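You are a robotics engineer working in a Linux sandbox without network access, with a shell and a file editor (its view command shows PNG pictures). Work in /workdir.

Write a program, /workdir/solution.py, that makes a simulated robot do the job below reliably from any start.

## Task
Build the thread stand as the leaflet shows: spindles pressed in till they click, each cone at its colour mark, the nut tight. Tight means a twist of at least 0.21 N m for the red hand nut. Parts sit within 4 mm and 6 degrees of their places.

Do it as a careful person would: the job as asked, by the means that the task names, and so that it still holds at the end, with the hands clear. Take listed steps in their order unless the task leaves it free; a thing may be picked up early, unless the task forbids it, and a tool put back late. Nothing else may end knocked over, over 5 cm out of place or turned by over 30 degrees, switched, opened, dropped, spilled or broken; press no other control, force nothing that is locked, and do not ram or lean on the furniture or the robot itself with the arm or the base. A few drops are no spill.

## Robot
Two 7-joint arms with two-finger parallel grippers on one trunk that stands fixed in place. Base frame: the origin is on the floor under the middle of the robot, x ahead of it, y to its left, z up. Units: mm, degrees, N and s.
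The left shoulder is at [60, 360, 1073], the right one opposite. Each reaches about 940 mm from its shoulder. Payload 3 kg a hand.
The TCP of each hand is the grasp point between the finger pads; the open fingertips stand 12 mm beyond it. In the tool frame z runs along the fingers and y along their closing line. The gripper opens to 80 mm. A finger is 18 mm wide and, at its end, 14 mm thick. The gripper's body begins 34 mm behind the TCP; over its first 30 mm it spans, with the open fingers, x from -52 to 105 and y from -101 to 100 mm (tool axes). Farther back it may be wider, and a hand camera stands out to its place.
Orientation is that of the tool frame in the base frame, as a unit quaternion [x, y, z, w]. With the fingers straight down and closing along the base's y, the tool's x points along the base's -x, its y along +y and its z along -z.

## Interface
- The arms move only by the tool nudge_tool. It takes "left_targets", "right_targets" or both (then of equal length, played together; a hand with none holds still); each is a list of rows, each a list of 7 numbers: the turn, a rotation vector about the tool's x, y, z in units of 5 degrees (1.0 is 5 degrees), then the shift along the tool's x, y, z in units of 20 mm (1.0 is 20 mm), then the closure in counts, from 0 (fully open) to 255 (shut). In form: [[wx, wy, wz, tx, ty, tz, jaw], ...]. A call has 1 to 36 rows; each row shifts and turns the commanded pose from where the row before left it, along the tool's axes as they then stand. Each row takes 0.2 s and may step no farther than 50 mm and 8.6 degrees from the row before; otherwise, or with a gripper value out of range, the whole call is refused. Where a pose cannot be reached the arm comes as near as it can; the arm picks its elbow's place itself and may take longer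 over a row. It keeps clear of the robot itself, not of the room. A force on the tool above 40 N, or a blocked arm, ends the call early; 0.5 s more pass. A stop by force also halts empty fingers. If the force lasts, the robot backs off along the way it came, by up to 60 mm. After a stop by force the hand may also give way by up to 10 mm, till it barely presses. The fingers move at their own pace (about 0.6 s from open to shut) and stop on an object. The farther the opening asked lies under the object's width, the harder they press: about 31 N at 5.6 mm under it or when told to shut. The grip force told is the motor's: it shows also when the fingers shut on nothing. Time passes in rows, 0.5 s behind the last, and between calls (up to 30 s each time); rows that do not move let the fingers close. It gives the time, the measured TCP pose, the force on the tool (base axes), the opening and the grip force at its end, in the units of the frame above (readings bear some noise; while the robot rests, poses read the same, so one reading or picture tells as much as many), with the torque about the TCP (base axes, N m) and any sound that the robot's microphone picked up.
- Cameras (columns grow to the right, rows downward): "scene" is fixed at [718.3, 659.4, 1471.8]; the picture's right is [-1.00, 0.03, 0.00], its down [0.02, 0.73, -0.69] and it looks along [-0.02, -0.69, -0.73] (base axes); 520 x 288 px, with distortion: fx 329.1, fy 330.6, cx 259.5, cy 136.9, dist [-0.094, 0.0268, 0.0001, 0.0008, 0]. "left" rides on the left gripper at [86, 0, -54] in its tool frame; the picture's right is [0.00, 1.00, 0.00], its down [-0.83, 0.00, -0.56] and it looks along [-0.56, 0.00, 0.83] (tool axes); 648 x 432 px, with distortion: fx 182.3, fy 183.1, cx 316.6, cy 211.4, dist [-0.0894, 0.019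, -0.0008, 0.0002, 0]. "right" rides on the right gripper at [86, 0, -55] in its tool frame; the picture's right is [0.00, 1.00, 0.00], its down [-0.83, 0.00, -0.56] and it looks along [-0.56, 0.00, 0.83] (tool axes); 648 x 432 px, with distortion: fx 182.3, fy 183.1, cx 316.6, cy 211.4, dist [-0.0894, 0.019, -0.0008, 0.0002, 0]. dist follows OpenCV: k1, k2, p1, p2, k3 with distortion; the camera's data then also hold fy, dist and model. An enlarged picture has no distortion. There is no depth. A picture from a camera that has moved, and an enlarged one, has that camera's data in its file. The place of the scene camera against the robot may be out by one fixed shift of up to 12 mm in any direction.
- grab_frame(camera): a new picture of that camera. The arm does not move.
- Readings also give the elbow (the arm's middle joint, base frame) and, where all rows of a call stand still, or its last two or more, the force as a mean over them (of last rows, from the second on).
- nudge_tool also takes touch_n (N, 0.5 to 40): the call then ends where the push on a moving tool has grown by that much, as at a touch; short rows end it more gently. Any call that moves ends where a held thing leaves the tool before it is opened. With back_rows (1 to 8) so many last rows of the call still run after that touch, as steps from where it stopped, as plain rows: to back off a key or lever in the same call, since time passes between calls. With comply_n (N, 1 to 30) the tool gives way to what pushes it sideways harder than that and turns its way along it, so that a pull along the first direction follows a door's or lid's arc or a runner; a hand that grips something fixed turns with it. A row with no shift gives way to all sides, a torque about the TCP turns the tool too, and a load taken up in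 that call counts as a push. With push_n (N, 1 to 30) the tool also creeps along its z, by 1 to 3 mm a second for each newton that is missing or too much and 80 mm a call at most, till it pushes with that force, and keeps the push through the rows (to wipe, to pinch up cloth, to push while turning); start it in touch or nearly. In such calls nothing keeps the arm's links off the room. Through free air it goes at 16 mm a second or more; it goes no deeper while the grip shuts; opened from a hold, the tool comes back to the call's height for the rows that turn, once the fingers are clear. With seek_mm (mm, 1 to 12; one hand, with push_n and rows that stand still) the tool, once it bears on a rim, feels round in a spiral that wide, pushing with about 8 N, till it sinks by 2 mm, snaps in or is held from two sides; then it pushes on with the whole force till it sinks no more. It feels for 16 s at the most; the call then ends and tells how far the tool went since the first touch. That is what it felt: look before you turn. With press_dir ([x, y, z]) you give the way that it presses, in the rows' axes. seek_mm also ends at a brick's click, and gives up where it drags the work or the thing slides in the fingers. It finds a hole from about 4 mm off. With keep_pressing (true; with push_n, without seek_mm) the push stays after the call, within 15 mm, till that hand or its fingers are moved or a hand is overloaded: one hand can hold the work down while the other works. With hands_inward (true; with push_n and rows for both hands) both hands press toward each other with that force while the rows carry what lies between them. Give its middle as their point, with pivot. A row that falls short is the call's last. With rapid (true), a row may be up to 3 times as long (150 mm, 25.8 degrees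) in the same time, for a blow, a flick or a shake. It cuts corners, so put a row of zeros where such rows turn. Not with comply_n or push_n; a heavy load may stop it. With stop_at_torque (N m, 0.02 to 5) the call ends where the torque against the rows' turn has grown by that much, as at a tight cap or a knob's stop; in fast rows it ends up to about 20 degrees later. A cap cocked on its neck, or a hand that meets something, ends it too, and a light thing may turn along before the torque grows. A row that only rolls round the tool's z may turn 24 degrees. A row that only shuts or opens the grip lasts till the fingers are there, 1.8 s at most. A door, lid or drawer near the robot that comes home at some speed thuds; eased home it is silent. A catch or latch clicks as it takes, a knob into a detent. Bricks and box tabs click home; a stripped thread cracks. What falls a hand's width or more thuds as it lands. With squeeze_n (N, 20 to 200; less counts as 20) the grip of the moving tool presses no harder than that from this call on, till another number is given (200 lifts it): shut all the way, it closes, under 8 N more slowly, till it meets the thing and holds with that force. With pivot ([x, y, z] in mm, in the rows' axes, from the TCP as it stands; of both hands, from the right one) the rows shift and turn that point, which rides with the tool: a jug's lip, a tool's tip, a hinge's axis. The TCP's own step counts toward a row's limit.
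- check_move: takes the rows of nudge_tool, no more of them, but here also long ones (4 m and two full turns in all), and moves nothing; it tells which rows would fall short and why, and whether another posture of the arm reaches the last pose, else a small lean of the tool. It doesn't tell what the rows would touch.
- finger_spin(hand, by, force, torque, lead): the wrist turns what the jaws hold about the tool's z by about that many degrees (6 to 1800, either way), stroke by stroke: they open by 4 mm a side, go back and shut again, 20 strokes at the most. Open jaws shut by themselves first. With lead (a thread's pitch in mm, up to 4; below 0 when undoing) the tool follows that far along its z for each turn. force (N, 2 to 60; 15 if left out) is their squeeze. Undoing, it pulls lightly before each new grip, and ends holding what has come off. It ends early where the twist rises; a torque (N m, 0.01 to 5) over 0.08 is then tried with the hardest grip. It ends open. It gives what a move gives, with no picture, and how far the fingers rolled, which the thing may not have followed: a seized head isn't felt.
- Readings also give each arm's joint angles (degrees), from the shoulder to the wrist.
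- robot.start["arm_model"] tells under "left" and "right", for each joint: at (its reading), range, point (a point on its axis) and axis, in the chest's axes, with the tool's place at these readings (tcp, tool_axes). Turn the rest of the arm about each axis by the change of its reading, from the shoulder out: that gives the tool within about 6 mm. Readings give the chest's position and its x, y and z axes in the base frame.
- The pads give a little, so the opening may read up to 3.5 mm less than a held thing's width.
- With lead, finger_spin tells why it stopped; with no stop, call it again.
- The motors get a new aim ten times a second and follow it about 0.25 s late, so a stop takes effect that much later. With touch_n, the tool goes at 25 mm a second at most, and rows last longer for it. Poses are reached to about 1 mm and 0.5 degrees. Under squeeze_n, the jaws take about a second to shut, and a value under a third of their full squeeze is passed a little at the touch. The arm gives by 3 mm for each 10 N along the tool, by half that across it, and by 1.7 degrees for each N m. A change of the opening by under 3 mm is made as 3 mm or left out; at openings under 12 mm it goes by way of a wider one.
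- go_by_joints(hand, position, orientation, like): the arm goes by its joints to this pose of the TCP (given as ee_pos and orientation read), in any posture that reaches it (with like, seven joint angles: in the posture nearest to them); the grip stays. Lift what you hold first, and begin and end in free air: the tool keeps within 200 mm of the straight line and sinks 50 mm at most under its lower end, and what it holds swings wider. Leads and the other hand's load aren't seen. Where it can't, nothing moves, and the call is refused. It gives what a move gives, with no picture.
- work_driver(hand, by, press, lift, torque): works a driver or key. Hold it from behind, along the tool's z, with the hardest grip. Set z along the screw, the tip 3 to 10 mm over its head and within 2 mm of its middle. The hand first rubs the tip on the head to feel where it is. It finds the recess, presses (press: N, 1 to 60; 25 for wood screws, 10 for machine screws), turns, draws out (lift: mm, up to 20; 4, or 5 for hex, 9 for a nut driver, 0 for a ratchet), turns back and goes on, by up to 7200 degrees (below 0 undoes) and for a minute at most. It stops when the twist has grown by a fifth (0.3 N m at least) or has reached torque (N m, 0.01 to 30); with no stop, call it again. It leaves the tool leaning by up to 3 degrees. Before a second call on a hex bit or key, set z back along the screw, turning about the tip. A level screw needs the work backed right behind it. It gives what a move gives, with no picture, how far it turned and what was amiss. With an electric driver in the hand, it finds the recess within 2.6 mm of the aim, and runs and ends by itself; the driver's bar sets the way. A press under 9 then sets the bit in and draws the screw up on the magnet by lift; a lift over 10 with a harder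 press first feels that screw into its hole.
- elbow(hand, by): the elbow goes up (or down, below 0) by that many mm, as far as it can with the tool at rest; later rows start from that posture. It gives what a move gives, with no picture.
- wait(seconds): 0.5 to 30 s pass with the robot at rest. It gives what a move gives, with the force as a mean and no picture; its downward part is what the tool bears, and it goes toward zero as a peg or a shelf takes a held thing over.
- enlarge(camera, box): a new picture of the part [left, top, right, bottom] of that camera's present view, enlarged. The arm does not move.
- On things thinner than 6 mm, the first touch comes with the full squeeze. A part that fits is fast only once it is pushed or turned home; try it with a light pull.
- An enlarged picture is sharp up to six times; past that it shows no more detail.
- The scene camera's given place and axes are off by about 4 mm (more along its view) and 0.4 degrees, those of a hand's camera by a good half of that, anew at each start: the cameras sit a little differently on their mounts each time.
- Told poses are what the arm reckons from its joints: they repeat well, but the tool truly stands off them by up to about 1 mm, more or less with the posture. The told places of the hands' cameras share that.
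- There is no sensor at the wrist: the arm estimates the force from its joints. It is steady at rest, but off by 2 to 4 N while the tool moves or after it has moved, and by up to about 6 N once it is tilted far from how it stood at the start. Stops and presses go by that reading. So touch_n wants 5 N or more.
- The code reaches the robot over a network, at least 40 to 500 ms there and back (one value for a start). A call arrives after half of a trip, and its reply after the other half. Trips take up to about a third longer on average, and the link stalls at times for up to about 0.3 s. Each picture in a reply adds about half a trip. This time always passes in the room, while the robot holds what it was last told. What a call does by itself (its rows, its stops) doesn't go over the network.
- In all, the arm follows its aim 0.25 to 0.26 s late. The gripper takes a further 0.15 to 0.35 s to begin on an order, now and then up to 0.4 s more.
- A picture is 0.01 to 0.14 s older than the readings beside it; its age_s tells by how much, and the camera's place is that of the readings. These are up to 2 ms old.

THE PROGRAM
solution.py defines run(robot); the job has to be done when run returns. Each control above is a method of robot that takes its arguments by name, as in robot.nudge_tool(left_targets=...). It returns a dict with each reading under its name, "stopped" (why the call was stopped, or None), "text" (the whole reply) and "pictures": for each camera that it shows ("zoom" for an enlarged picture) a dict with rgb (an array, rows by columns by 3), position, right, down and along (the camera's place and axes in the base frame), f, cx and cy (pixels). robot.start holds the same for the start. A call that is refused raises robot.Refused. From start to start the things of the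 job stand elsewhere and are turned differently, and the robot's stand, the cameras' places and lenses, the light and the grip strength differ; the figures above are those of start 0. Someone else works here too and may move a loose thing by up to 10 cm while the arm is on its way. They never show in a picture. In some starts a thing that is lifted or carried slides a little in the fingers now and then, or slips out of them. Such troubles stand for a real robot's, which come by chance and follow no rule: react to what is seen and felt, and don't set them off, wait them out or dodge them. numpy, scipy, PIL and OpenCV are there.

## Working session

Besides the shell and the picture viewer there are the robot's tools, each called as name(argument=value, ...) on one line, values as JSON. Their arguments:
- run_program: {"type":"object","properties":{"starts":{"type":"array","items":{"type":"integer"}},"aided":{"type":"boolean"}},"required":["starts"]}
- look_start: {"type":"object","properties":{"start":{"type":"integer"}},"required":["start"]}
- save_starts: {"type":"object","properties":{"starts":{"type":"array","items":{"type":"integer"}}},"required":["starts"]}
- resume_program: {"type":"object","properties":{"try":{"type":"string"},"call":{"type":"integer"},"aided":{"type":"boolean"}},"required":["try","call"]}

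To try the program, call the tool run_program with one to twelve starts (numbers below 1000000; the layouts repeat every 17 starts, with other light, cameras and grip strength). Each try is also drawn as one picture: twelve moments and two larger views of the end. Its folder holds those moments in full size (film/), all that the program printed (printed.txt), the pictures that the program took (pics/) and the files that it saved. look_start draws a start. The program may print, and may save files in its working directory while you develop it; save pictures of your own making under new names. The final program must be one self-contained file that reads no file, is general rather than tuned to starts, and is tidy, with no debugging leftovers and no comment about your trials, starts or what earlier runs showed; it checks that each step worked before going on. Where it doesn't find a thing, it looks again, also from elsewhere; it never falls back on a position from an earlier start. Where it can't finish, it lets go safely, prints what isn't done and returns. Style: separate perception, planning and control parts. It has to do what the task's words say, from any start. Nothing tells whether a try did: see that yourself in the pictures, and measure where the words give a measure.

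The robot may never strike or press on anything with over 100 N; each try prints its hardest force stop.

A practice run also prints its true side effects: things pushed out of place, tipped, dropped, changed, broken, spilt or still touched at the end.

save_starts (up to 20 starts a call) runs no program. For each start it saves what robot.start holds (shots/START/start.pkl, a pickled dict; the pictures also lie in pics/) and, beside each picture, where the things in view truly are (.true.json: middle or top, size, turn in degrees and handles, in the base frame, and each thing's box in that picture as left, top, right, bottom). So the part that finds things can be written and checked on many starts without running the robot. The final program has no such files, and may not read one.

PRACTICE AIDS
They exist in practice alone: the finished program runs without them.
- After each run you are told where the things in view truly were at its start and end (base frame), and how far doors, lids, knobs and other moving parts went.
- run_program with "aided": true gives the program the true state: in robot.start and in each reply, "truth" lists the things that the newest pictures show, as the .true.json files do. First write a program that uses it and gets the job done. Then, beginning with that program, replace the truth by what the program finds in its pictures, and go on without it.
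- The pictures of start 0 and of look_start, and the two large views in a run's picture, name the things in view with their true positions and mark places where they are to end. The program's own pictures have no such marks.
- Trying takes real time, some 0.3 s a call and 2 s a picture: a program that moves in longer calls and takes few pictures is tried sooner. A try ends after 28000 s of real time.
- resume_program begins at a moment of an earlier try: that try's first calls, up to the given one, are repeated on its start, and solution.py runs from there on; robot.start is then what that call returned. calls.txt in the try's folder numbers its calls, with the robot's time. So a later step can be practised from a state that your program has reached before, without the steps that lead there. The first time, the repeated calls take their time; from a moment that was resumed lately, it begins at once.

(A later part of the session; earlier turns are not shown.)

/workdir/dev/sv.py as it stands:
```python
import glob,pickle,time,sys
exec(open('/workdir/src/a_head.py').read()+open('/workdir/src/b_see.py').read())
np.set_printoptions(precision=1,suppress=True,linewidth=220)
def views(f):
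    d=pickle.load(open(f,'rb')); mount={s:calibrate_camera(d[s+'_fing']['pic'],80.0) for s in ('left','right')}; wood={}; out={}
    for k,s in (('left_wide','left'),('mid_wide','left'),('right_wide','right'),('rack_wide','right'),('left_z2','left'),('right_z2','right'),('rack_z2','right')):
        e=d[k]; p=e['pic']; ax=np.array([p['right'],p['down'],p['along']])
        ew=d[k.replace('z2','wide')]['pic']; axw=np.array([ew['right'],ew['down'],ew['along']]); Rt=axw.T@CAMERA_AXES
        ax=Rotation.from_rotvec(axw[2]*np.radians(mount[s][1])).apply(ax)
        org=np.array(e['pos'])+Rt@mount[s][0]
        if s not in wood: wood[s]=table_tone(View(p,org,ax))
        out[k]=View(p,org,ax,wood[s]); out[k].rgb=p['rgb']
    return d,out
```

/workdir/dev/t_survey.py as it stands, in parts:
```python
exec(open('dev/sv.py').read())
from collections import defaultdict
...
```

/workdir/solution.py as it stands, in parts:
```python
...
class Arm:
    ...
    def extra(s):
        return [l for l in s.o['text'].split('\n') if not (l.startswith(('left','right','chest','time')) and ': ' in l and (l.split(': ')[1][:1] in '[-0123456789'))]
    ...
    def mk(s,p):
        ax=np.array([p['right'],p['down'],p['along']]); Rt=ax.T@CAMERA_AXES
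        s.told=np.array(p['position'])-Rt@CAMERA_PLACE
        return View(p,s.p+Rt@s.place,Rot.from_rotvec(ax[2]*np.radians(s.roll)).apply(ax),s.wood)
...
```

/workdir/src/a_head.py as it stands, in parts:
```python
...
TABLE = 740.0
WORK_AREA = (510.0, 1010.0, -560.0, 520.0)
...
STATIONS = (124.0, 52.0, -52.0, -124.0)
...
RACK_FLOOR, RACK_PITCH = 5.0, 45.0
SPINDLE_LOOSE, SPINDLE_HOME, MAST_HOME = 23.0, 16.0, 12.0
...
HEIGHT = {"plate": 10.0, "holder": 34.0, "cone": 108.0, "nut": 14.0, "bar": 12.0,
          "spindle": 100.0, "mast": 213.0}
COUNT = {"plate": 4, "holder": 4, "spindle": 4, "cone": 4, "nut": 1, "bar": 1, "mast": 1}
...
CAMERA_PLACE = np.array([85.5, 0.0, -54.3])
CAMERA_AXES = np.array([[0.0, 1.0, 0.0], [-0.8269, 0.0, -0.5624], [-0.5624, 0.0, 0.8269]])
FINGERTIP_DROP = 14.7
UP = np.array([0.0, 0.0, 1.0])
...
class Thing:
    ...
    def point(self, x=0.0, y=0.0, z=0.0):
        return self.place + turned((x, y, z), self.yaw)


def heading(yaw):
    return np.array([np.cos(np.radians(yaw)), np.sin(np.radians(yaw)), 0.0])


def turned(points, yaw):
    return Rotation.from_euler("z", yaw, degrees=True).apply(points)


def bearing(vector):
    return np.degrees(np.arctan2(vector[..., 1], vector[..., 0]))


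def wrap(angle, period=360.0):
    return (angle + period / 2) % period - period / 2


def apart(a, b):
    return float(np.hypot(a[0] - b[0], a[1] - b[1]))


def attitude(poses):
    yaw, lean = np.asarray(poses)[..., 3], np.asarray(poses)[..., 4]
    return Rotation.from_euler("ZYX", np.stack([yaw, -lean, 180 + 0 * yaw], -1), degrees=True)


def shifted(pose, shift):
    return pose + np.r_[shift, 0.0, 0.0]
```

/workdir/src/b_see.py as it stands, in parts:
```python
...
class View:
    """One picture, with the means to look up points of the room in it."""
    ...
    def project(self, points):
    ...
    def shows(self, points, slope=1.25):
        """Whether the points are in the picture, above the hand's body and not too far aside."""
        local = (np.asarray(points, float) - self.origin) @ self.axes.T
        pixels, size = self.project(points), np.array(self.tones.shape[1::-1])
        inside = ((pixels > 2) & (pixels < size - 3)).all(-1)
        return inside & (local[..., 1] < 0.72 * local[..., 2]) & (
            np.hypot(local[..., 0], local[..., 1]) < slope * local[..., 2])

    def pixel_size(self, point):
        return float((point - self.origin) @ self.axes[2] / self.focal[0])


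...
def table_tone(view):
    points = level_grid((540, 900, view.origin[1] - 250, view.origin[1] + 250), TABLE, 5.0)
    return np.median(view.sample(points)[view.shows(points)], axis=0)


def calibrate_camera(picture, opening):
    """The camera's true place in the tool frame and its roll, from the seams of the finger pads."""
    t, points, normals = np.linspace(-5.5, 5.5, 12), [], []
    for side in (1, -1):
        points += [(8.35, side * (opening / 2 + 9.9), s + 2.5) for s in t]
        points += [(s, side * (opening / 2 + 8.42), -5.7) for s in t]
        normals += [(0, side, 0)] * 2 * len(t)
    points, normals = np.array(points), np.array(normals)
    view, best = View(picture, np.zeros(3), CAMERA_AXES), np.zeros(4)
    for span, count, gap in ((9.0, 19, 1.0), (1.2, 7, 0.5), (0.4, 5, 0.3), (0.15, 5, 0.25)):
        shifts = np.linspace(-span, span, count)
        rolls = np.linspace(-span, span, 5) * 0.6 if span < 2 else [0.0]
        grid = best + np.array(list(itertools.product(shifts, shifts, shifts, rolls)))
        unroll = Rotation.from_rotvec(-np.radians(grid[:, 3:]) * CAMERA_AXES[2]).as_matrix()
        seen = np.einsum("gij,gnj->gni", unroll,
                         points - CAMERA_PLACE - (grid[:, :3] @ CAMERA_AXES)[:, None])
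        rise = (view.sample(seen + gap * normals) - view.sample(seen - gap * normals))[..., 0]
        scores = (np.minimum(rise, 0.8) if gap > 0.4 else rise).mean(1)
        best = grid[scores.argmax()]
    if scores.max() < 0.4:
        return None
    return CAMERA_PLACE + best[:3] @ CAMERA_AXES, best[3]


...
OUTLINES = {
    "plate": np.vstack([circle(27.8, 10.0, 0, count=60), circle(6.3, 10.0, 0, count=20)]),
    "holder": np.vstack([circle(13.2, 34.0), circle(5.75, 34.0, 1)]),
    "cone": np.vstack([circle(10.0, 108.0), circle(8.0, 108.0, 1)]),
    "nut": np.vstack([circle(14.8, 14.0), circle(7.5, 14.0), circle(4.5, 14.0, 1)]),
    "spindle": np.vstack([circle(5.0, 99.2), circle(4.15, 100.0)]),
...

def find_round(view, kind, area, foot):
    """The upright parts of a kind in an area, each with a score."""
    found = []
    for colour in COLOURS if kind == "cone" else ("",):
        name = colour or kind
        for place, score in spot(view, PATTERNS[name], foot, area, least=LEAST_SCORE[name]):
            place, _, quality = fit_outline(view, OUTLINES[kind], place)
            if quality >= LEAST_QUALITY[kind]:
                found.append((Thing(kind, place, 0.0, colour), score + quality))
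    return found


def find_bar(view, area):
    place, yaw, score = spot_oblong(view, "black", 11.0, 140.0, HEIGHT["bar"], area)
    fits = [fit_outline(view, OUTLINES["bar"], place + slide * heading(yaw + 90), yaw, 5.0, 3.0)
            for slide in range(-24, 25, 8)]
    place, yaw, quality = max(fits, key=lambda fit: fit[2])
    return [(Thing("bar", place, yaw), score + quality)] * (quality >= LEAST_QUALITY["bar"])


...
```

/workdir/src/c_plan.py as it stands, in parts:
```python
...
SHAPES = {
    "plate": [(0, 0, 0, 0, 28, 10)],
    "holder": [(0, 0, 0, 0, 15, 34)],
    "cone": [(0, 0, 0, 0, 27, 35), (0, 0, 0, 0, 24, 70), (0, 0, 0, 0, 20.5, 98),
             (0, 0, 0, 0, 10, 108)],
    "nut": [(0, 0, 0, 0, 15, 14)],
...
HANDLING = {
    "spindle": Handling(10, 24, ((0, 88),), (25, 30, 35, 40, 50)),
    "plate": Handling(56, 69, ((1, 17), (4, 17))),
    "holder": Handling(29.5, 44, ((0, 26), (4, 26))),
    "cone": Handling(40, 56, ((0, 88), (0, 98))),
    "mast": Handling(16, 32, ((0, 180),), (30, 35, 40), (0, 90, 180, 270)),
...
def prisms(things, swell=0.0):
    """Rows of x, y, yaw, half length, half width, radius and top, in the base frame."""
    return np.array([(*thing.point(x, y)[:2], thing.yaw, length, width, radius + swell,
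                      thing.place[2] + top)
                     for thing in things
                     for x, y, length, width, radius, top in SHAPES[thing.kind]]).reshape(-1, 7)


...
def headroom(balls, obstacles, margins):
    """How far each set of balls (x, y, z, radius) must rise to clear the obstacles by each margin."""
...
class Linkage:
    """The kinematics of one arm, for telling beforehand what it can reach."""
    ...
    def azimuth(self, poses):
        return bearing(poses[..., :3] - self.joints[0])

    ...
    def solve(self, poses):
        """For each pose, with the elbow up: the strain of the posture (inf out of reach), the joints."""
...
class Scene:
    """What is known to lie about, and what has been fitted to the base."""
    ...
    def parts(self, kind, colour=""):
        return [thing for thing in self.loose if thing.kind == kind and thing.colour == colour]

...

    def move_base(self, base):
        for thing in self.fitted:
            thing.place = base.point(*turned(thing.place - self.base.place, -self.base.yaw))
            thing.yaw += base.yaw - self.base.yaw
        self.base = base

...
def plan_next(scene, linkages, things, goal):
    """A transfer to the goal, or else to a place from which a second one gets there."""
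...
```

```bash
cd /workdir && python3 - <<'EOF'
s=open('src/c_plan.py').read()
s=s.replace('''    def move_base(self, base):''','''    def notice(self, found, view, area):
        """Takes in what a view shows. A part found in a new place replaces one that it misses."""
        confirmed = []
        for thing in found:
            known = [other for other in self.parts(thing.kind, thing.colour)
                     if apart(other.place, thing.place) < 10]
            if known:
                known[0].place = thing.place
                known[0].yaw = thing.yaw if thing.kind == "bar" else known[0].yaw
            else:
                self.loose.append(thing)
            confirmed += known or [thing]
        for thing in confirmed:
            kin = [other for other in self.loose + self.fitted if other.name == thing.name]
            missed = [other for other in self.parts(thing.kind, thing.colour)
                      if other not in confirmed and within(other.place, area)
                      and view.shows(other.point(z=HEIGHT[other.kind]))]
            if missed and len(kin) > (1 if thing.colour else COUNT[thing.kind]):
                self.loose.remove(missed[0])

    def lacking(self):
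        return [kind for kind, count in COUNT.items()
                if sum(thing.kind == kind for thing in self.loose + self.fitted) < count]

    def move_base(self, base):''')
s+='''def waypoints(start, stops, pace, turn_pace):
    """Poses along straight lines through the stops, with a pause at each."""
    path = []
    for a, b in zip([start, *stops], stops):
        count = int(max(np.linalg.norm(b[:3] - a[:3]) / pace, np.hypot(*(b - a)[3:]) / turn_pace)) + 1
        path += [a + (b - a) * (step + 1) / count for step in range(count)] + [b]
    return np.array(path)


def safe_height(scene, linkage, poses, opening, cargo=None, without=None):
    """How high the TCP must be for the hand and its cargo to be clear at all these poses.

    Things on the table count as wide as they may have been moved since they were seen.
    """
    body = linkage.body(poses, linkage.solve(poses)[1], opening)
    if cargo is not None:
        places = cargo @ attitude(poses).as_matrix().swapaxes(1, 2) + poses[:, None, :3]
        body = np.concatenate([body, np.dstack([places, np.zeros(places.shape[:2])])], 1)
    movable = [thing for thing in scene.loose if thing.place[2] < TABLE + 1 and thing is not without]
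    obstacles = np.vstack([scene.obstacles(), prisms(movable, swell=100.0)])
    return float((poses[:, 2] + headroom(body, obstacles, (12.0,))[0]).max())


def plan_route(scene, linkage, start, end, opening, cargo=None):
    """Stops on a way up, across and down. A wide turn of the hand is made near the shoulder."""
    stops = np.array([start, end])
    if abs(end[3] - start[3]) > 100:
        spot = (560.0, 0.4 * linkage.joints[0, 1], 0.0)
        stops = np.array([start, (*spot, *start[3:]), (*spot, *end[3:]), end])
    stops[:, 2] = max(start[2], end[2])
    stops[:, 2] = safe_height(scene, linkage, waypoints(stops[0], stops, 12.0, 5.0), opening, cargo)
    return [*stops, end]


'''
open('src/c_plan.py','w').write(s)
s=open('src/a_head.py').read()
s=s.replace('''def attitude(poses):''','''def around(place, reach):
    return (max(place[0] - reach, WORK_AREA[0]), min(place[0] + reach, WORK_AREA[1]),
            max(place[1] - reach, WORK_AREA[2]), min(place[1] + reach, WORK_AREA[3]))


def within(place, area):
    return area[0] < place[0] < area[1] and area[2] < place[1] < area[3]


def attitude(poses):''')
open('src/a_head.py','w').write(s)
s=open('src/b_see.py').read()
s+='''def find_parts(view, area, fitted):
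    """The loose parts in an area, surest first, less those that are only fitted ones seen askew."""
    def top(thing):
        return view.project(thing.point(z=HEIGHT[thing.kind]))

    found = find_bar(view, WORK_AREA) + find_round(view, "spindle", area, TABLE + RACK_FLOOR)
    for kind in ("plate", "holder", "cone", "nut"):
        found += find_round(view, kind, area, TABLE)
    return [thing for thing, _ in sorted(found, key=lambda pair: -pair[1])
            if not any(other.kind == thing.kind and np.linalg.norm(top(other) - top(thing))
                       * view.pixel_size(other.place) < 20 for other in fitted)]


class Camera:
    """A hand's camera. Its pose on the hand is calibrated from the fingers and from parallax."""

    def __init__(self, robot, side):
        self.robot, self.side, self.wood = robot, side, 0.0
        self.place, self.axes = CAMERA_PLACE, CAMERA_AXES
        self.frame = View(robot.start["pictures"][side], CAMERA_PLACE, CAMERA_AXES)

    def view(self, picture, tcp):
        tool = np.array([picture[axis] for axis in ("right", "down", "along")]).T @ CAMERA_AXES
        return View(picture, tcp + tool @ self.place, self.axes @ tool.T, self.wood)

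    def wide(self, tcp):
        return self.view(self.robot.grab_frame(camera=self.side)["pictures"][self.side], tcp)

    def enlarged(self, box):
        box = [float(edge) for edge in box]
        return self.robot.enlarge(camera=self.side, box=box)["pictures"]["zoom"]

    def close_up(self, tcp, points):
        """An enlarged view that takes in these points of the tool frame."""
        pixels, size = self.frame.project(points), np.array(self.frame.tones.shape[1::-1])
        half = np.clip(((np.ptp(pixels, axis=0) / 2 + 16) / (3, 2)).max(), 18, 108) * np.array([3, 2])
        middle = np.clip((pixels.min(0) + pixels.max(0)) / 2, half, size - half)
        return self.view(self.enlarged([*(middle - half), *(middle + half)]), tcp)

    def calibrate_on_fingers(self, opening):
        mount = find_mount(self.enlarged([205, 215, 429, 364]), opening)
        if mount:
            self.place, self.axes = mount
        return bool(mount)

    def calibrate_on_parallax(self, tool, climb, drift):
        """Corrects the tilt, given how far a fixed thing seemed to drift as the hand climbed."""
        turn = Rotation.from_rotvec(tool.inv().apply(np.cross(UP, drift) / climb))
        self.place, self.axes = turn.apply(self.place), turn.apply(self.axes)


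'''
s=s.replace('''def calibrate_camera(picture, opening):
    """The camera's true place in the tool frame and its roll, from the seams of the finger pads."""''','''def find_mount(picture, opening):
    """The camera's true place and axes in the tool frame, from the seams of the finger pads."""''')
s=s.replace('''    return CAMERA_PLACE + best[:3] @ CAMERA_AXES, best[3]
''','''    roll = Rotation.from_rotvec(np.radians(best[3]) * CAMERA_AXES[2])
    return CAMERA_PLACE + best[:3] @ CAMERA_AXES, roll.apply(CAMERA_AXES)
''')
open('src/b_see.py','w').write(s)
s=open('dev/sv.py').read()
s=s.replace("calibrate_camera","find_mount").replace("ax=Rotation.from_rotvec(axw[2]*np.radians(mount[s][1])).apply(ax)","ax=mount[s][1]@Rt.T")
open('dev/sv.py','w').write(s)
EOF
cat > src/d_arm.py <<'EOF'
# ================================================================== control
class Trouble(Exception):
    """A step did not work; another try may."""


class Arm:
    """Moves one hand. It keeps the pose wanted last, the pose commanded and the pose measured."""

    def __init__(self, robot, side):
        self.robot, self.side, self.outward = robot, side, 1 if side == "left" else -1
        self.opening, self.hold = 80.0, None
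        self.read(robot.start, 180.0 * self.outward)
        self.relax()
        self.linkage = Linkage(robot.start, side, self.pose)
        self.camera = Camera(robot, side)

    def read(self, reply, near_yaw):
        self.rotation = Rotation.from_quat(reply[f"{self.side}_orientation"])
        x, y, z = self.rotation.as_matrix().T
        self.pose = np.r_[reply[f"{self.side}_ee_pos"], near_yaw + wrap(bearing(y) + 90 - near_yaw),
                          np.degrees(np.arctan2(x[2], -z[2]))]
        self.force = np.array(reply[f"{self.side}_wrist_force"])
        self.twist = reply[f"{self.side}_torque"][2]
        self.gap, self.text = reply[f"{self.side}_finger_gap"], reply["text"]

    def relax(self):
        self.wanted, self.commanded = self.pose, (self.pose[:3], self.rotation)

    def rows(self, path):
        rows, (place, rotation) = [], self.commanded
        for pose, turned_to in zip(path, attitude(path)):
            step = np.r_[(rotation.inv() * turned_to).as_rotvec(degrees=True) / 5,
                         rotation.inv().apply(pose[:3] - place) / 20]
            rows.append([*step.round(6).tolist(), 255 * (1 - self.opening / 80)])
            place, rotation = pose[:3], turned_to
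        return {f"{self.side}_targets": rows}

    def follow(self, *stops, pace=35.0, turn_pace=7.0, rest=1, **guards):
        """Goes through the stops, pace mm a row. Returns whether it got through unstopped."""
        path = waypoints(self.wanted, [*stops], pace, turn_pace)
        path = np.vstack([path, *[path[-1]] * rest])
        for part in np.array_split(path, (len(path) + 35) // 36):
            reply = self.robot.nudge_tool(**self.rows(part), **guards)
            self.read(reply, part[len(part) // 2, 3])
            if reply["stopped"]:
                self.relax()
                return False
            self.wanted, self.commanded = part[-1], (part[-1, :3], attitude(part[-1]))
        return True

    def move(self, *stops, **options):
        """Goes through free air; what it misses the end by is made good in the next move."""
        if not self.follow(*stops, **options):
            raise Trouble("the hand was stopped on its way")
        if np.abs(self.pose - self.wanted).max() > 25:
            raise Trouble("the hand fell short of its place")
        self.commanded = (self.pose[:3], self.rotation)

    def settle(self, pose, point=np.zeros(3), slack=0.35):
        """Goes to a pose until a point of the tool frame is over where that pose puts it."""
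        place = pose[:3] + attitude(pose).apply(point)
        for _ in range(4):
            self.move(pose, pace=10.0)
            if apart(self.locate(point), place) < slack:
                break
            pose = np.r_[place - self.rotation.apply(point), pose[3:]]
            self.commanded = (self.pose[:3], attitude(pose))

    def lower(self, height, touch=6.0, pace=2.5):
        """Goes straight down to a TCP height. Returns False where it meets something before."""
        self.wanted = np.r_[self.commanded[0], self.wanted[3:]]
        bottom, before = np.r_[self.wanted[:2], height, self.wanted[3:]], np.inf
        while not self.follow(bottom, pace=pace, touch_n=touch):
            if before - self.pose[2] < 1.5 or self.pose[2] < height + 1:
                return False
            before = self.pose[2]
        return True

    def rise(self, by, pace=10.0):
        self.wanted = np.r_[self.commanded[0], self.wanted[3:]]
        self.move(shifted(self.wanted, by * UP), pace=pace)

    def grip(self, opening):
        self.opening = opening
        row = [0.0] * 6 + [255 * (1 - opening / 80)]
        self.read(self.robot.nudge_tool(**{f"{self.side}_targets": [row]}), self.pose[3])

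    def can_follow(self, stops):
        path = waypoints(self.wanted, stops, 400.0, 60.0)
        path = path[np.r_[True, np.abs(np.diff(path, axis=0)).max(1) > 1e-6]]
        return "fall short" not in self.robot.check_move(**self.rows(path))["text"]

    def locate(self, point):
        return self.pose[:3] + self.rotation.apply(point)

    def in_tool(self, points):
        return self.rotation.inv().apply(points - self.pose[:3])

    def wide(self):
        return self.camera.wide(self.pose[:3])

    def close_up(self, thing):
        points = turned(OUTLINES[thing.kind][:, :3], thing.yaw) + thing.place
        return self.camera.close_up(self.pose[:3], self.in_tool(points))

    def sight(self, thing, reach=6.0, rise=0.0):
        """The thing as a close-up shows it near where it is expected, or None."""
        return recognise(self.close_up(thing), thing, reach, rise)


EOF
python3 - <<'EOF'
s=open('/workdir/src/b_see.py').read()
s=s.replace('''def find_round(view''','''def recognise(view, thing, reach, rise=0.0):
    """The thing as the view shows it within reach of its place, or None.

    With rise, it may also stand that much higher or lower; a change under 2 mm counts as none.
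    """
    outline, turn = OUTLINES[thing.kind], 3.0 if thing.kind in ("bar", "mast") else 0.0
    place, yaw, quality = fit_outline(view, outline, thing.place, thing.yaw, reach, turn, rise)
    if rise and abs(place[2] - thing.place[2]) < 2:
        place, yaw, quality = fit_outline(view, outline, thing.place, thing.yaw, reach, turn)
    return Thing(thing.kind, place, yaw, thing.colour) if quality >= 0.5 else None


def find_round(view''')
open('/workdir/src/b_see.py','w').write(s)
EOF
cat > src/e_job.py <<'EOF'
@dataclass
class Hold:
    """A part in the fingers: its foot in the tool frame and the lean at which it is upright."""
    thing: Thing
    foot: np.ndarray
    lean: float
    turn: float

    def pose(self, place, yaw):
        pose = np.r_[place, yaw, self.lean]
        return shifted(pose, -attitude(pose).apply(self.foot))

    def footprint(self):
        """Points over the part's underside, in the tool frame."""
        _, _, length, width, radius, _ = SHAPES[self.thing.kind][0]
        spans = [np.linspace(-half, half, int(half / 7) + 2) for half in (length + radius, width + radius)]
        points = turned(list(itertools.product(*spans, [0.0])), self.turn)
        return self.foot + attitude((0, 0, 0, 0, self.lean)).inv().apply(points)


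LOOKOUTS = ((620, 230), (760, 330), (620, 30), (560, 400))
PROBES = ((0, 0), (0, 0), (1.3, 0), (-1.3, 0), (0, 1.3), (0, -1.3), (2.6, 0), (-2.6, 0))


class Builder:
    """Does the steps of the leaflet, checking each and trying again where one fails."""

    def __init__(self, robot):
        self.robot, self.scene = robot, Scene()
        self.arms = {side: Arm(robot, side) for side in ("left", "right")}
        self.linkages = {side: arm.linkage for side, arm in self.arms.items()}

    # -------------------------------------------------------------- getting about
    def travel(self, arm, pose):
        cargo = arm.hold.footprint() if arm.hold else None
        width = HANDLING[arm.hold.thing.kind].width if arm.hold else arm.opening
        route = plan_route(self.scene, arm.linkage, arm.pose, pose, width, cargo)
        arm.move(*route, pace=25.0 if arm.hold else 40.0, turn_pace=6.0 if arm.hold else 7.5)

    def park(self, arm):
        pose = np.array([480.0, 440.0 * arm.outward, 1060.0, 0.0, 20.0])
        if np.abs(arm.wanted - pose).max() > 1:
            self.travel(arm, pose)

    def use(self, side):
        """The arm of this side, once the other is out of its way."""
        self.park(self.arms["right" if side == "left" else "left"])
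        return self.arms[side]

    def above(self, arm, place, height):
        """A pose with the camera straight over a place and the TCP at a height."""
        yaw = arm.linkage.azimuth(place)
        return np.r_[place[:2] - 38 * heading(yaw)[:2], height, yaw, 35.0]

    # -------------------------------------------------------------- looking
    def survey(self, arm, area=WORK_AREA):
        view = arm.wide()
        self.scene.notice(find_parts(view, area, self.scene.fitted), view, area)
        return view

    def get_ready(self):
        """Turns the hands, calibrates their cameras and finds the base and the parts."""
        views = []
        for arm in self.arms.values():
            arm.move(np.array([580.0, 260.0 * arm.outward, 1040.0, 90.0 * arm.outward, 0.0]),
                     np.array([620.0, 230.0 * arm.outward, 1020.0, 0.0, 30.0]), rest=2)
        for arm in self.arms.values():
            arm.camera.calibrate_on_fingers(80.0)
            arm.camera.wood = table_tone(arm.wide())
            views.append(self.survey(arm))
        self.scene.base, self.scene.marks = next(filter(None, map(find_base, views)))
        self.find_rack()
        for side in self.arms:
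            self.calibrate(self.use(side))

    def find_rack(self):
        scene, arm = self.scene, self.arms["right"]
        middle = np.median([spindle.place for spindle in scene.parts("spindle")], axis=0)
        arm.move(self.above(arm, middle, 1030.0), rest=2)
        view = self.survey(arm, around(middle, 150))
        scene.rack, mast, spindles = find_rack(view, scene.parts("spindle"))
        scene.loose = [thing for thing in scene.loose if thing.kind != "spindle"] + [mast, *spindles]

    def calibrate(self, arm):
        socket = self.scene.goal("mast", 0.0).guide
        sightings = []
        for height in (TABLE + 260.0, TABLE + 90.0):
            self.travel(arm, self.above(arm, socket.place, height))
            sightings.append((arm.sight(socket), arm.pose[2]))
        (far, top), (near, bottom) = sightings
        if far and near:
            arm.camera.calibrate_on_parallax(arm.rotation, top - bottom, far.place - near.place)
            self.scene.base.place = self.scene.base.place + near.place - socket.place

    # -------------------------------------------------------------- taking and putting
    def pick(self, arm, transfer):
        thing, grip, yaw = transfer.thing, transfer.grip, transfer.pick[3]
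        handling = HANDLING[thing.kind]
        arm.grip(handling.opening)
        hover = transfer.pick.copy()
        hover[2] = thing.place[2] + HEIGHT[thing.kind] + FINGERTIP_DROP + 14
        hover[2] = safe_height(self.scene, arm.linkage, hover[None], arm.opening, without=thing)
        self.travel(arm, hover)
        self.survey(arm, around(thing.place, 170))
        seen = thing in self.scene.loose and arm.sight(thing)
        if not seen:
            self.scene.loose = [other for other in self.scene.loose if other is not thing]
            raise Trouble(f"the {thing.name} is no longer where it was")
        if handling.faces:
            yaw += wrap(seen.yaw - yaw, 90)
        thing.place, thing.yaw = seen.place, seen.yaw
        pose = grip.pose(thing.place, yaw)
        arm.settle(np.r_[pose[:2], hover[2], pose[3:]], slack=0.6)
        arm.lower(pose[2], touch=8.0, pace=5.0)
        if arm.pose[2] > pose[2] + 2.5:
            arm.rise(hover[2] - arm.pose[2])
            raise Trouble(f"the hand met something on its way down to the {thing.name}")
        foot = arm.in_tool(thing.place) * (1, 0, 1)
        lean = arm.pose[4]
        arm.grip(0.0)
        if abs(arm.gap - handling.width) > 4.5:
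            arm.grip(handling.opening)
            arm.rise(hover[2] - arm.pose[2])
            raise Trouble(f"the fingers did not close on the {thing.name}")
        arm.hold = Hold(thing, foot, lean, thing.yaw - yaw)
        self.scene.loose.remove(thing)
        arm.rise(45.0 if thing.place[2] > TABLE + 1 else 10.0, pace=6.0)

    def check_hold(self, arm):
        """Measures anew where the part sits in the fingers."""
        hold = arm.hold
        if abs(arm.gap - HANDLING[hold.thing.kind].width) > 6:
            raise Trouble(f"the {hold.thing.name} has left the fingers")
        seen = arm.sight(Thing(hold.thing.kind, arm.locate(hold.foot), arm.pose[3] + hold.turn),
                         rise=9.0)
        if seen:
            hold.foot = arm.in_tool(seen.place)

    def put(self, arm, transfer):
        goal, hold, yaw = transfer.goal, arm.hold, transfer.release[3]
        part, kind = goal.thing, goal.thing.kind
        lowest = transfer.release[2] - transfer.grip.above

        def pose(height, offset=(0.0, 0.0)):
            return hold.pose(np.r_[part.place[:2] + turned((*offset, 0), yaw)[:2], height], yaw)

        if goal.guide:
            aside = (0, 30) if kind == "bar" else (-SHAPES[kind][0][4] - 22, 0)
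            self.travel(arm, pose(goal.mouth + 14, aside))
            seen = arm.sight(goal.guide)
            if not seen:
                raise Trouble(f"the place for the {kind} is not where it was")
            part.place = np.r_[seen.place[:2], part.place[2]]
            arm.move(pose(goal.mouth + 12))
        else:
            self.travel(arm, pose(goal.mouth + 12))
        for offset in PROBES:
            if offset == (0, 0):
                self.check_hold(arm)
            arm.settle(pose(goal.mouth + 5, offset), hold.foot)
            arm.lower(pose(lowest - (3 if lowest < part.place[2] + 0.5 else 0))[2])
            if arm.locate(hold.foot)[2] < lowest + 3:
                break
            arm.rise(goal.mouth + 5 - arm.locate(hold.foot)[2])
        else:
            raise Trouble(f"the {kind} does not go in")
        part.colour = hold.thing.colour

    def let_go(self, arm, part):
        arm.hold = None
        arm.grip(HANDLING[part.kind].opening)
        top = part.place[2] + HEIGHT[part.kind]
        arm.rise(max(top + FINGERTIP_DROP + 14 - arm.pose[2], 10.0))

    def press_home(self, arm):
        """Pushes the held spindle down, a little harder each time, until it clicks."""
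        start = arm.pose
        pose, clicked = np.r_[arm.commanded[0], arm.wanted[3:]], False
        while not clicked and arm.force[2] < 32 and pose[2] > start[2] - 40:
            pose = shifted(pose, np.r_[0.6 * (start - arm.pose)[:2], -3.0])
            arm.follow(pose, pace=1.5)
            clicked = "snap" in arm.text or "click" in arm.text
        arm.follow(np.r_[start[:2], arm.pose[2], arm.wanted[3:]], pace=4.0)
        return clicked

    def fit(self, kind, station=0.0, colour=""):
        for _ in range(6):
            goal = self.scene.goal(kind, station)
            transfer = plan_next(self.scene, self.linkages, self.scene.parts(kind, colour), goal)
            arm, part = self.use(transfer.grip.side), transfer.goal.thing
            try:
                self.pick(arm, transfer)
            except Trouble as trouble:
                print(trouble)
                continue
            self.put(arm, transfer)
            if transfer.goal is goal and kind == "spindle":
                self.press_home(arm)
                part.place[2] = TABLE + SPINDLE_HOME
            if kind == "nut":
                self.arm, self.part = arm, part
                return
            self.let_go(arm, part)
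            arm.sight(part, rise=9.0)
            if transfer.goal is goal:
                self.scene.fitted.append(part)
                return
            self.scene.loose.append(part)

    def steps(self):
        cones = sorted(self.scene.marks.items(), key=lambda mark: mark[1])
        return [*((kind, station) for kind in ("spindle", "plate", "holder") for station in STATIONS),
                *(("cone", station, colour) for colour, station in cones),
                ("mast",), ("bar",), ("nut",)]


def run(robot):
    builder = Builder(robot)
    builder.get_ready()
    for step in builder.steps():
        builder.fit(*step)
EOF
cat > dev/tail.py <<'EOF'


# ======== DEV HARNESS
import pickle,time,traceback,os,sys
np.set_printoptions(precision=1,suppress=True,linewidth=200)
LOG=open('log.txt','w'); VIEWS=[]; STATE={'calls':0,'truth':None,'time':0}
def log(*a): print(*a,file=LOG,flush=True)
_print=print
def print(*a,**k):
    if 'file' in k: _print(*a,**k)
    else: _print('!!',*a,file=LOG,flush=True); _print(*a)
class Spy:
    def __init__(s,r): s.r=r; s.start=r.start; s.Refused=r.Refused
    def __getattr__(s,n):
        f=getattr(s.r,n)
        def g(**k):
            o=f(**k); STATE['calls']+=1; STATE['time']=o.get('time',STATE['time'])
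            if o.get('truth'): STATE['truth']=o['truth']
            return o
        return g
def _wrap(cls,name,after=None,before=None):
    f=getattr(cls,name)
    def g(s,*a,**k):
        if before: before(s,*a,**k)
        r=f(s,*a,**k)
        if after: after(s,r,*a,**k)
        return r
    setattr(cls,name,g)
def _extra(t): return [l[:110] for l in t.split('\n') if not (l.startswith(('left','right','chest','time')) and ': ' in l and (l.split(': ')[1][:1] in '[-0123456789'))]
_wrap(Arm,'follow',lambda s,r,*a,**k: log('   ',STATE['calls'],s.side[0],a[-1],'e',s.pose-a[-1],'F',s.force,'T',s.twist,'g',s.gap,'touch' if 'touch_n' in k else '',_extra(s.text) or ''))
_wrap(Arm,'grip',lambda s,r,o: log('   ',STATE['calls'],s.side[0],'grip',o,s.gap,s.pose,'F',s.force,_extra(s.text) or ''))
def _tr(th):
    T=[t for t in STATE['truth'] or [] if (th.colour or {'boss':'base','socket':'base','stud':'mast'}.get(th.kind,th.kind)) in t['name'] and apart(t['centre'],th.place)<(30 if th.kind not in('boss',) else 140)]
    return [(t['centre'][:2],t['foot_top_z'],t['yaw'],t['tilt']) for t in T]
_fo=fit_outline
def fit_outline(*a,**k):
    r=_fo(*a,**k); STATE['q']=r[2]; return r
_rec=recognise
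def recognise(view,thing,reach,rise=0.0):
    r=_rec(view,thing,reach,rise); VIEWS[-1]['thing']=dict(thing.__dict__); VIEWS[-1]['rise']=rise
    log('  see',len(VIEWS)-1,thing.name,thing.place,'d',r.place-thing.place if r else None,'yaw %.1f'%r.yaw if r else '','q %.2f'%STATE['q'],_tr(thing)); return r
def _keep(s,v,picture,tcp):
    p=dict(picture); p['rgb']=cv2.imencode('.png',p['rgb'])[1]
    VIEWS.append(dict(pic=p,origin=v.origin,axes=v.axes,wood=s.wood,tcp=tcp,truth=STATE['truth'],side=s.side,call=STATE['calls']))
_wrap(Camera,'view',_keep)
_wrap(Camera,'calibrate_on_parallax',lambda s,r,t,c,d: log('  parallax',d,c,s.place))
_wrap(Builder,'pick',before=lambda s,arm,t: log('PICK',t.thing.name,t.thing.place,t.grip,t.pick,'->',t.release))
_wrap(Builder,'survey',lambda s,r,*a,**k: log('  survey',len(VIEWS)-1,' '.join('%s%d'%(k[0],sum(t.kind==k for t in s.scene.loose)) for k in COUNT)))
def _save(b,i):
    d=dict(step=i,scene=b.scene,arms={k:({n:v for n,v in a.__dict__.items() if n not in('robot','camera')},{n:v for n,v in a.camera.__dict__.items() if n!='robot'}) for k,a in b.arms.items()})
    pickle.dump(_plain(d),open('state_%02d.pkl'%i,'wb')); log('STEP',i,'calls',STATE['calls'],'time',STATE['time'])
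def _plain(o):
    if isinstance(o,(Thing,Scene,Linkage,View,Hold)): return ('@',type(o).__name__,_plain(o.__dict__))
    if isinstance(o,dict): return {k:_plain(v) for k,v in o.items()}
    if type(o) in(list,tuple): return type(o)(_plain(v) for v in o)
    return o
def _rich(o):
    if type(o) is tuple and len(o)==3 and isinstance(o[0],str) and o[0]=='@':
        r=object.__new__(globals()[o[1]]); r.__dict__.update(_rich(o[2])); return r
    if isinstance(o,dict): return {k:_rich(v) for k,v in o.items()}
    if type(o) in(list,tuple): return type(o)(_rich(v) for v in o)
    return o
def _load(robot,blob):
    d=_rich(pickle.loads(blob)); b=object.__new__(Builder); b.robot=robot; b.scene=d['scene']; b.arms={}
    for k,(a,c) in d['arms'].items():
        arm=object.__new__(Arm); arm.__dict__.update(a); arm.robot=robot; arm.camera=object.__new__(Camera); arm.camera.__dict__.update(c); arm.camera.robot=robot; b.arms[k]=arm
    b.linkages={k:a.linkage for k,a in b.arms.items()}
    return b,d['step']
def run(robot):
    robot=Spy(robot); t0=time.time()
    try:
        if RESUME: b,first=_load(robot,open(RESUME,'rb').read())
        else: b=Builder(robot); b.get_ready(); first=0
        for i,step in enumerate(b.steps()):
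            if i<first or (ONLY and i not in ONLY): continue
            _save(b,i); log('====',step); b.fit(*step)
        if 'extra' in globals(): extra(b)
    except Exception:
        log(traceback.format_exc()); _print(traceback.format_exc()[-300:])
    finally:
        pickle.dump(VIEWS,open('views.pkl','wb')); log('END',STATE['calls'],STATE['time'],'real',round(time.time()-t0))
EOF
cat > dev/mk.sh <<'EOF'
#!/bin/bash
# usage: mk.sh [RESUME=path] [ONLY=list] [EXTRA=file]   (env)
cd /workdir
cat src/a_head.py src/b_see.py src/c_plan.py src/d_arm.py src/e_job.py > solution.py
if [ -z "$FINAL" ]; then
cat dev/tail.py >> solution.py
echo "RESUME='${RESUME}'; ONLY=[${ONLY}]" >> solution.py
[ -n "$EXTRA" ] && cat $EXTRA >> solution.py
fi
python3 -m py_compile solution.py
EOF
chmod +x dev/mk.sh; dev/mk.sh
```

```text
(no output)
```

run_program(starts=[0], aided=true)

```text
start 0: the program ran to its end; ended at 829 s after 420 calls; force stops 0; side effects: ts mast is still touched; picture: runs/012_start0/film.png
truly, at the start (base frame, mm): stand base middle [803.0, 13.0, 762.0], turned -90.0 degrees; black cone plate middle [626.0, -218.0, 745.0], turned -85.0 degrees; cone holder middle [660.0, 133.0, 757.0], turned -86.0 degrees; red thread cone middle [603.0, 299.0, 794.0], turned -64.0 degrees; black cone plate middle [636.0, -297.0, 745.0], turned -88.0 degrees; cone holder middle [709.0, 57.0, 757.0], turned -94.0 degrees; white thread cone middle [817.0, 243.0, 794.0], turned -86.0 degrees; black cone plate middle [732.0, -222.0, 745.0], turned -82.0 degrees; cone holder middle [663.0, -51.0, 757.0], turned -113.0 degrees; blue thread cone middle [832.0, 333.0, 794.0], turned -119.0 degrees; black cone plate middle [720.0, -304.0, 745.0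], turned -96.0 degrees; cone holder middle [681.0, -120.0, 757.0], turned -111.0 degrees; yellow thread cone middle [684.0, 206.0, 794.0], turned -89.0 degrees; square mast middle [839.0, -237.0, 851.0], turned -98.0 degrees; thread guide bar middle [599.0, -5.0, 746.0], turned -97.0 degrees; spindle middle [833.0, -281.0, 795.0], turned -98.0 degrees
truly, at the end (base frame, mm): stand base middle [803.0, 13.0, 762.0], turned -90.0 degrees; black cone plate middle [811.0, 137.0, 777.0], turned -60.0 degrees; red thread cone middle [813.0, 136.0, 836.0], turned -19.0 degrees; black cone plate middle [812.0, -110.0, 777.0], turned -19.0 degrees; cone holder middle [811.0, 137.0, 799.0], turned -88.0 degrees; white thread cone middle [811.0, 65.0, 836.0], turned -161.0 degrees; black cone plate middle [811.0, 66.0, 777.0], turned -44.0 degrees; blue thread cone middle [811.0, -36.0, 836.0], turned -148.0 degrees; black cone plate middle [811.0, -38.0, 777.0], turned -73.0 degrees; yellow thread cone middle [812.0, -111.0, 836.0], turned -109.0 degrees; square mast middle [807.0, 14.0, 895.0], turned -90.0 degrees; thread guide bar middle [599.0, -5.0, 746.0], turned -97.0 degrees; red hand nut middle [692.0, 286.0, 748.0], turned -77.0 degrees; leaflet middle [1037.0, 103.0, 873.0], turned -106.0 degrees; pin block middle [827.0, -326.0, 752.0], turned -98.0 degrees
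===',step); b.fit(*step)
                                  ~~~~~^^^^^^^
  File "solution.py", line 1101, in fit
    self.put(arm, transfer)
    ~~~~~~~~^^^^^^^^^^^^^^^
  File "solution.py", line 1071, in put
    raise Trouble(f"the {kind} does not go in")
<run_path>.Trouble: the mast does not go in
```

```bash
cd /workdir && L=runs/012_start0/log.txt; wc -l $L; sed -n 1,62p $L | cut -c1-190
```

```text
480 runs/012_start0/log.txt
    1 l [ 620.  230. 1020.    0.   30.] e [ 0.2  0.5 -0.1  0.   0. ] F [-1.9 -0.3  0.4] T 0.21 g 80.1  
    2 r [ 620. -230. 1020.    0.   30.] e [ 0.4  0.2 -0.3 -0.2  0.3] F [-2.4 -1.  -0.4] T 0.28 g 80.1  
  survey 1 p1 h4 s0 c4 n1 b1 m0
  survey 3 p4 h4 s4 c4 n1 b1 m0
    9 r [ 784.4 -347.3 1030.     1.    35. ] e [ 0.   0.  -0.8 -0.  -0.3] F [-1.1  0.6 -1. ] T -0.08 g 80.1  
  survey 4 p4 h4 s4 c4 n1 b1 m0
    11 r [ 480. -440. 1060.    0.   20.] e [ 1.  -0.6 -0.4  0.3  0. ] F [ 0.   0.5 -0.7] T 0.1 g 80.1  
    12 l [ 777.7   30.  1000.   -24.7   35. ] e [-0.3 -0.2  0.   0.1 -0.2] F [-2.7  1.   0.8] T 0.04 g 80.1  
  see 5 socket [812.3  14.1 740. ] d [-0.9  0.5  0. ] yaw 0.2 q 0.69 [([803.0, 13.0], [740.0, 784.0], -90.0, 0)]
    14 l [777.7  30.  830.  -24.7  35. ] e [ 0.8 -0.6  0.3 -0.3  0.4] F [ 0.3 -0.9  0.7] T 0.0 g 80.1  
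  see 6 socket [812.3  14.1 740. ] d [-1.2 -0.6  0. ] yaw 0.2 q 0.66 [([803.0, 13.0], [740.0, 784.0], -90.0, 0)]
  parallax [0.2 1.  0. ] 169.70000000000005 [ 88.3   0.4 -56.1]
    16 l [ 480.  440. 1060.    0.   20.] e [-0.4 -0.7 -0.3  0.3 -0.2] F [-2.   1.6  0.9] T -0.08 g 80.1  
    17 r [ 777.1   -3.4 1000.    26.4   35. ] e [ 0.9 -1.   1.6 -0.2  0. ] F [-0.5 -0.5 -0.6] T 0.1 g 80.1  
  see 7 socket [811.1  13.6 740. ] d [-0.7 -0.5  0. ] yaw 0.2 q 0.70 [([803.0, 13.0], [740.0, 784.0], -90.0, 0)]
    19 r [777.1  -3.4 830.   26.4  35. ] e [-0.6  1.  -0.4 -0.2  0. ] F [-0.3  0.1 -2. ] T -0.01 g 80.1  
  see 8 socket [811.1  13.6 740. ] d [-0.4 -0.1  0. ] yaw 0.2 q 0.64 [([803.0, 13.0], [740.0, 784.0], -90.0, 0)]
  parallax [-0.3 -0.3  0. ] 172.0 [ 85.4   2.8 -54.8]
STEP 0 calls 20 time 50.9
==== ('spindle', 124.0)
PICK spindle [ 814.3 -414.5  745. ] Grip(side='right', lean=40, behind=0, above=88) [ 814.3 -414.5  833.   -60.    40. ] -> [810.2 137.4 851.   35.2  40. ]
    21 r grip 24 23.6 [776.5  -2.4 829.8  26.7  35.2] F [-1.7 -1.2 -1.9] 
    22 r [ 814.3 -414.5  873.7  -60.    40. ] e [ 2.4 -0.   0.   0.3 -0.2] F [-1.3  0.3  1. ] T 0.31 g 23.6  
  survey 9 p4 h4 s4 c4 n1 b1 m1
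  see 10 spindle [ 815.2 -415.7  745. ] d [-0.7  0.5  0. ] yaw 0.0 q 0.66 []
    25 r [ 814.5 -415.2  873.7  -60.    40. ] e [ 0.1  0.1  0.  -0.1  0.1] F [ 0.   0.4 -0.1] T 0.12 g 23.6  
    26 r [ 814.6 -415.1  833.   -60.    40. ] e [ 0.   0.1  0.1 -0.1  0.1] F [ 0.3 -0.2  1.1] T 0.31 g 23.6 touch 
    27 r grip 0.0 9.4 [ 814.6 -414.9  833.2  -60.1   40.1] F [ 0.4 -0.2  1.3] 
    28 r [ 814.6 -415.1  878.   -60.    40. ] e [-0.2  0.1 -0.1 -0.1  0.1] F [-0.2 -0.4 -2.7] T 0.02 g 9.4  
    29 r [788.1 121.8 872.1  35.2  40.1] e [-0.7 -0.3 -0.5 -0.1 -0.1] F [-0.6  0.6 -0.6] T 0.03 g 9.4  
  see 11 boss [810.2 137.4 740. ] d [0.2 0.3 0. ] yaw 0.2 q 0.61 [([803.0, 13.0], [740.0, 784.0], -90.0, 0)]
    31 r [810.3 137.7 870.1  35.2  40.1] e [-0.2  0.  -0.1  0.  -0.1] F [-2.6  0.1 -2.1] T -0.23 g 9.4  
  see 12 spindle [810.1 137.5 781.9] d [-0.   0.2  0. ] yaw 95.3 q 0.75 []
    33 r [810.4 137.5 863.1  35.2  40.1] e [-0.2  0.2  0.6  0.  -0.1] F [-1.  -0.2 -2. ] T 0.08 g 9.4  
    34 r [810.2 137.7 848.1  35.2  40.1] e [ 0.2  0.2  4.9  0.  -0.1] F [-2.  -0.2 -1. ] T 0.08 g 9.4 touch ['stopped in row 7 (right hand): the force on the tool changed by as much as was a
    35 r [810.2 137.7 848.1  35.2  40.1] e [ 0.2 -0.4  2.7  0.   0.1] F [-1.8 -1.4  2.7] T 0.06 g 9.4 touch 
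    36 r [810.2 137.7 845.1  35.2  40.1] e [ 0.4 -0.4  4.8  0.1  0.1] F [-3.2 -2.2  5.3] T 0.09 g 9.4  
    37 r [810.1 137.7 842.1  35.2  40.1] e [ 0.6 -0.2  7.2  0.1  0.1] F [-3.4 -2.2  7.9] T 0.17 g 9.4  
    38 r [809.9 137.6 839.1  35.2  40.1] e [0.7 0.  9.4 0.1 0.4] F [-3.  -2.3 10.3] T 0.14 g 9.4  
    39 r [809.8 137.4 836.1  35.2  40.1] e [1.  0.1 8.1 0.1 0.4] F [-1.3 -0.7  9. ] T 0.01 g 9.4  ['heard: snap']
    40 r [810.4 137.3 844.2  35.2  40.1] e [0.6 0.1 0.1 0.1 0.3] F [-0.3  0.2 -1.8] T 0.04 g 9.4  
    41 r grip 24 24.3 [810.9 137.5 845.4  35.2  40.4] F [-1.7  0.3 -1.7] 
    42 r [810.4 137.3 883.5  35.2  40.1] e [ 0.  -0.4  0.9 -0.   0.2] F [ 0.2  0.7 -2.4] T 0.02 g 24.3  
  see 13 spindle [810.4 137.7 756. ] d [ 0.6 -0.3  0. ] yaw 0.2 q 0.72 []
STEP 1 calls 43 time 94.4
==== ('spindle', 52.0)
PICK spindle [ 821.4 -370.9  745. ] Grip(side='right', lean=30, behind=0, above=88) [ 821.4 -370.9  833.    -5.    30. ] -> [810.5  65.4 851.   30.2  30. ]
    44 r grip 24 24.3 [810.4 136.9 884.3  35.2  40.4] F [ 0.3  0.7 -2.5] 
    45 r [ 821.4 -370.9  873.7   -5.    30. ] e [ 0.1  0.6  1.6  0.2 -0.1] F [-1.  -1.1 -1.3] T 0.26 g 24.3  
  survey 14 p4 h4 s3 c4 n1 b1 m1
  see 15 spindle [ 821.4 -370.9  745. ] d [-1.   0.6  0. ] yaw 0.0 q 0.65 []
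    48 r [ 820.4 -370.3  873.7   -5.    30. ] e [ 0.3 -0.1  0.6  0.1  0.1] F [ 0.4 -0.5 -0.3] T 0.23 g 24.3  
    49 r [ 820.7 -370.4  833.    -5.    30. ] e [ 0.3 -0.1 -0.9 -0.4 -0.1] F [-1.  -1.  -0.3] T 0.08 g 24.3 touch 
    50 r grip 0.0 9.4 [ 821.  -370.5  832.2   -5.4   29.9] F [-1.1 -1.  -0.2] 
    51 r [ 820.7 -370.4  878.    -5.    30. ] e [ 0.1 -0.7 -0.8 -0.4 -0.1] F [-1.  -0.8 -2.7] T -0.08 g 9.4  
    52 r [787.7  52.1 871.1  30.2  29.9] e [-1.1 -0.1 -1.8 -0.  -0.1] F [-1.1 -0.1 -1.7] T 0.01 g 9.4  
  see 16 boss [810.5  65.4 740. ] d [-0.1 -0.1  0. ] yaw 0.2 q 0.63 [([803.0, 13.0], [740.0, 784.0], -90.0, 0)]
    54 r [810.9  65.6 869.1  30.2  29.9] e [-0.5 -0.1 -0.3 -0.1  0.2] F [-2.  -0.3 -0.6] T -0.03 g 9.4  
  see 17 spindle [810.2  65.4 781.7] d [-0.1 -0.1  0. ] yaw 35.2 q 0.58 []
    56 r [811.   65.8 862.1  30.2  29.9] e [ 0.3  0.7  0.  -0.1  0.2] F [-0.8 -0.6 -1.4] T 0.02 g 9.4  
    57 r [810.7  65.5 862.1  30.2  29.9] e [ 0.6 -0.3 -0.  -0.1  0.2] F [-0.6  0.  -2.3] T 0.06 g 9.4  
    58 r [810.7  65.5 862.1  30.2  29.9] e [-0.4 -0.1  0.2 -0.1  0.2] F [-1.3  0.4 -2.6] T 0.05 g 9.4  
```

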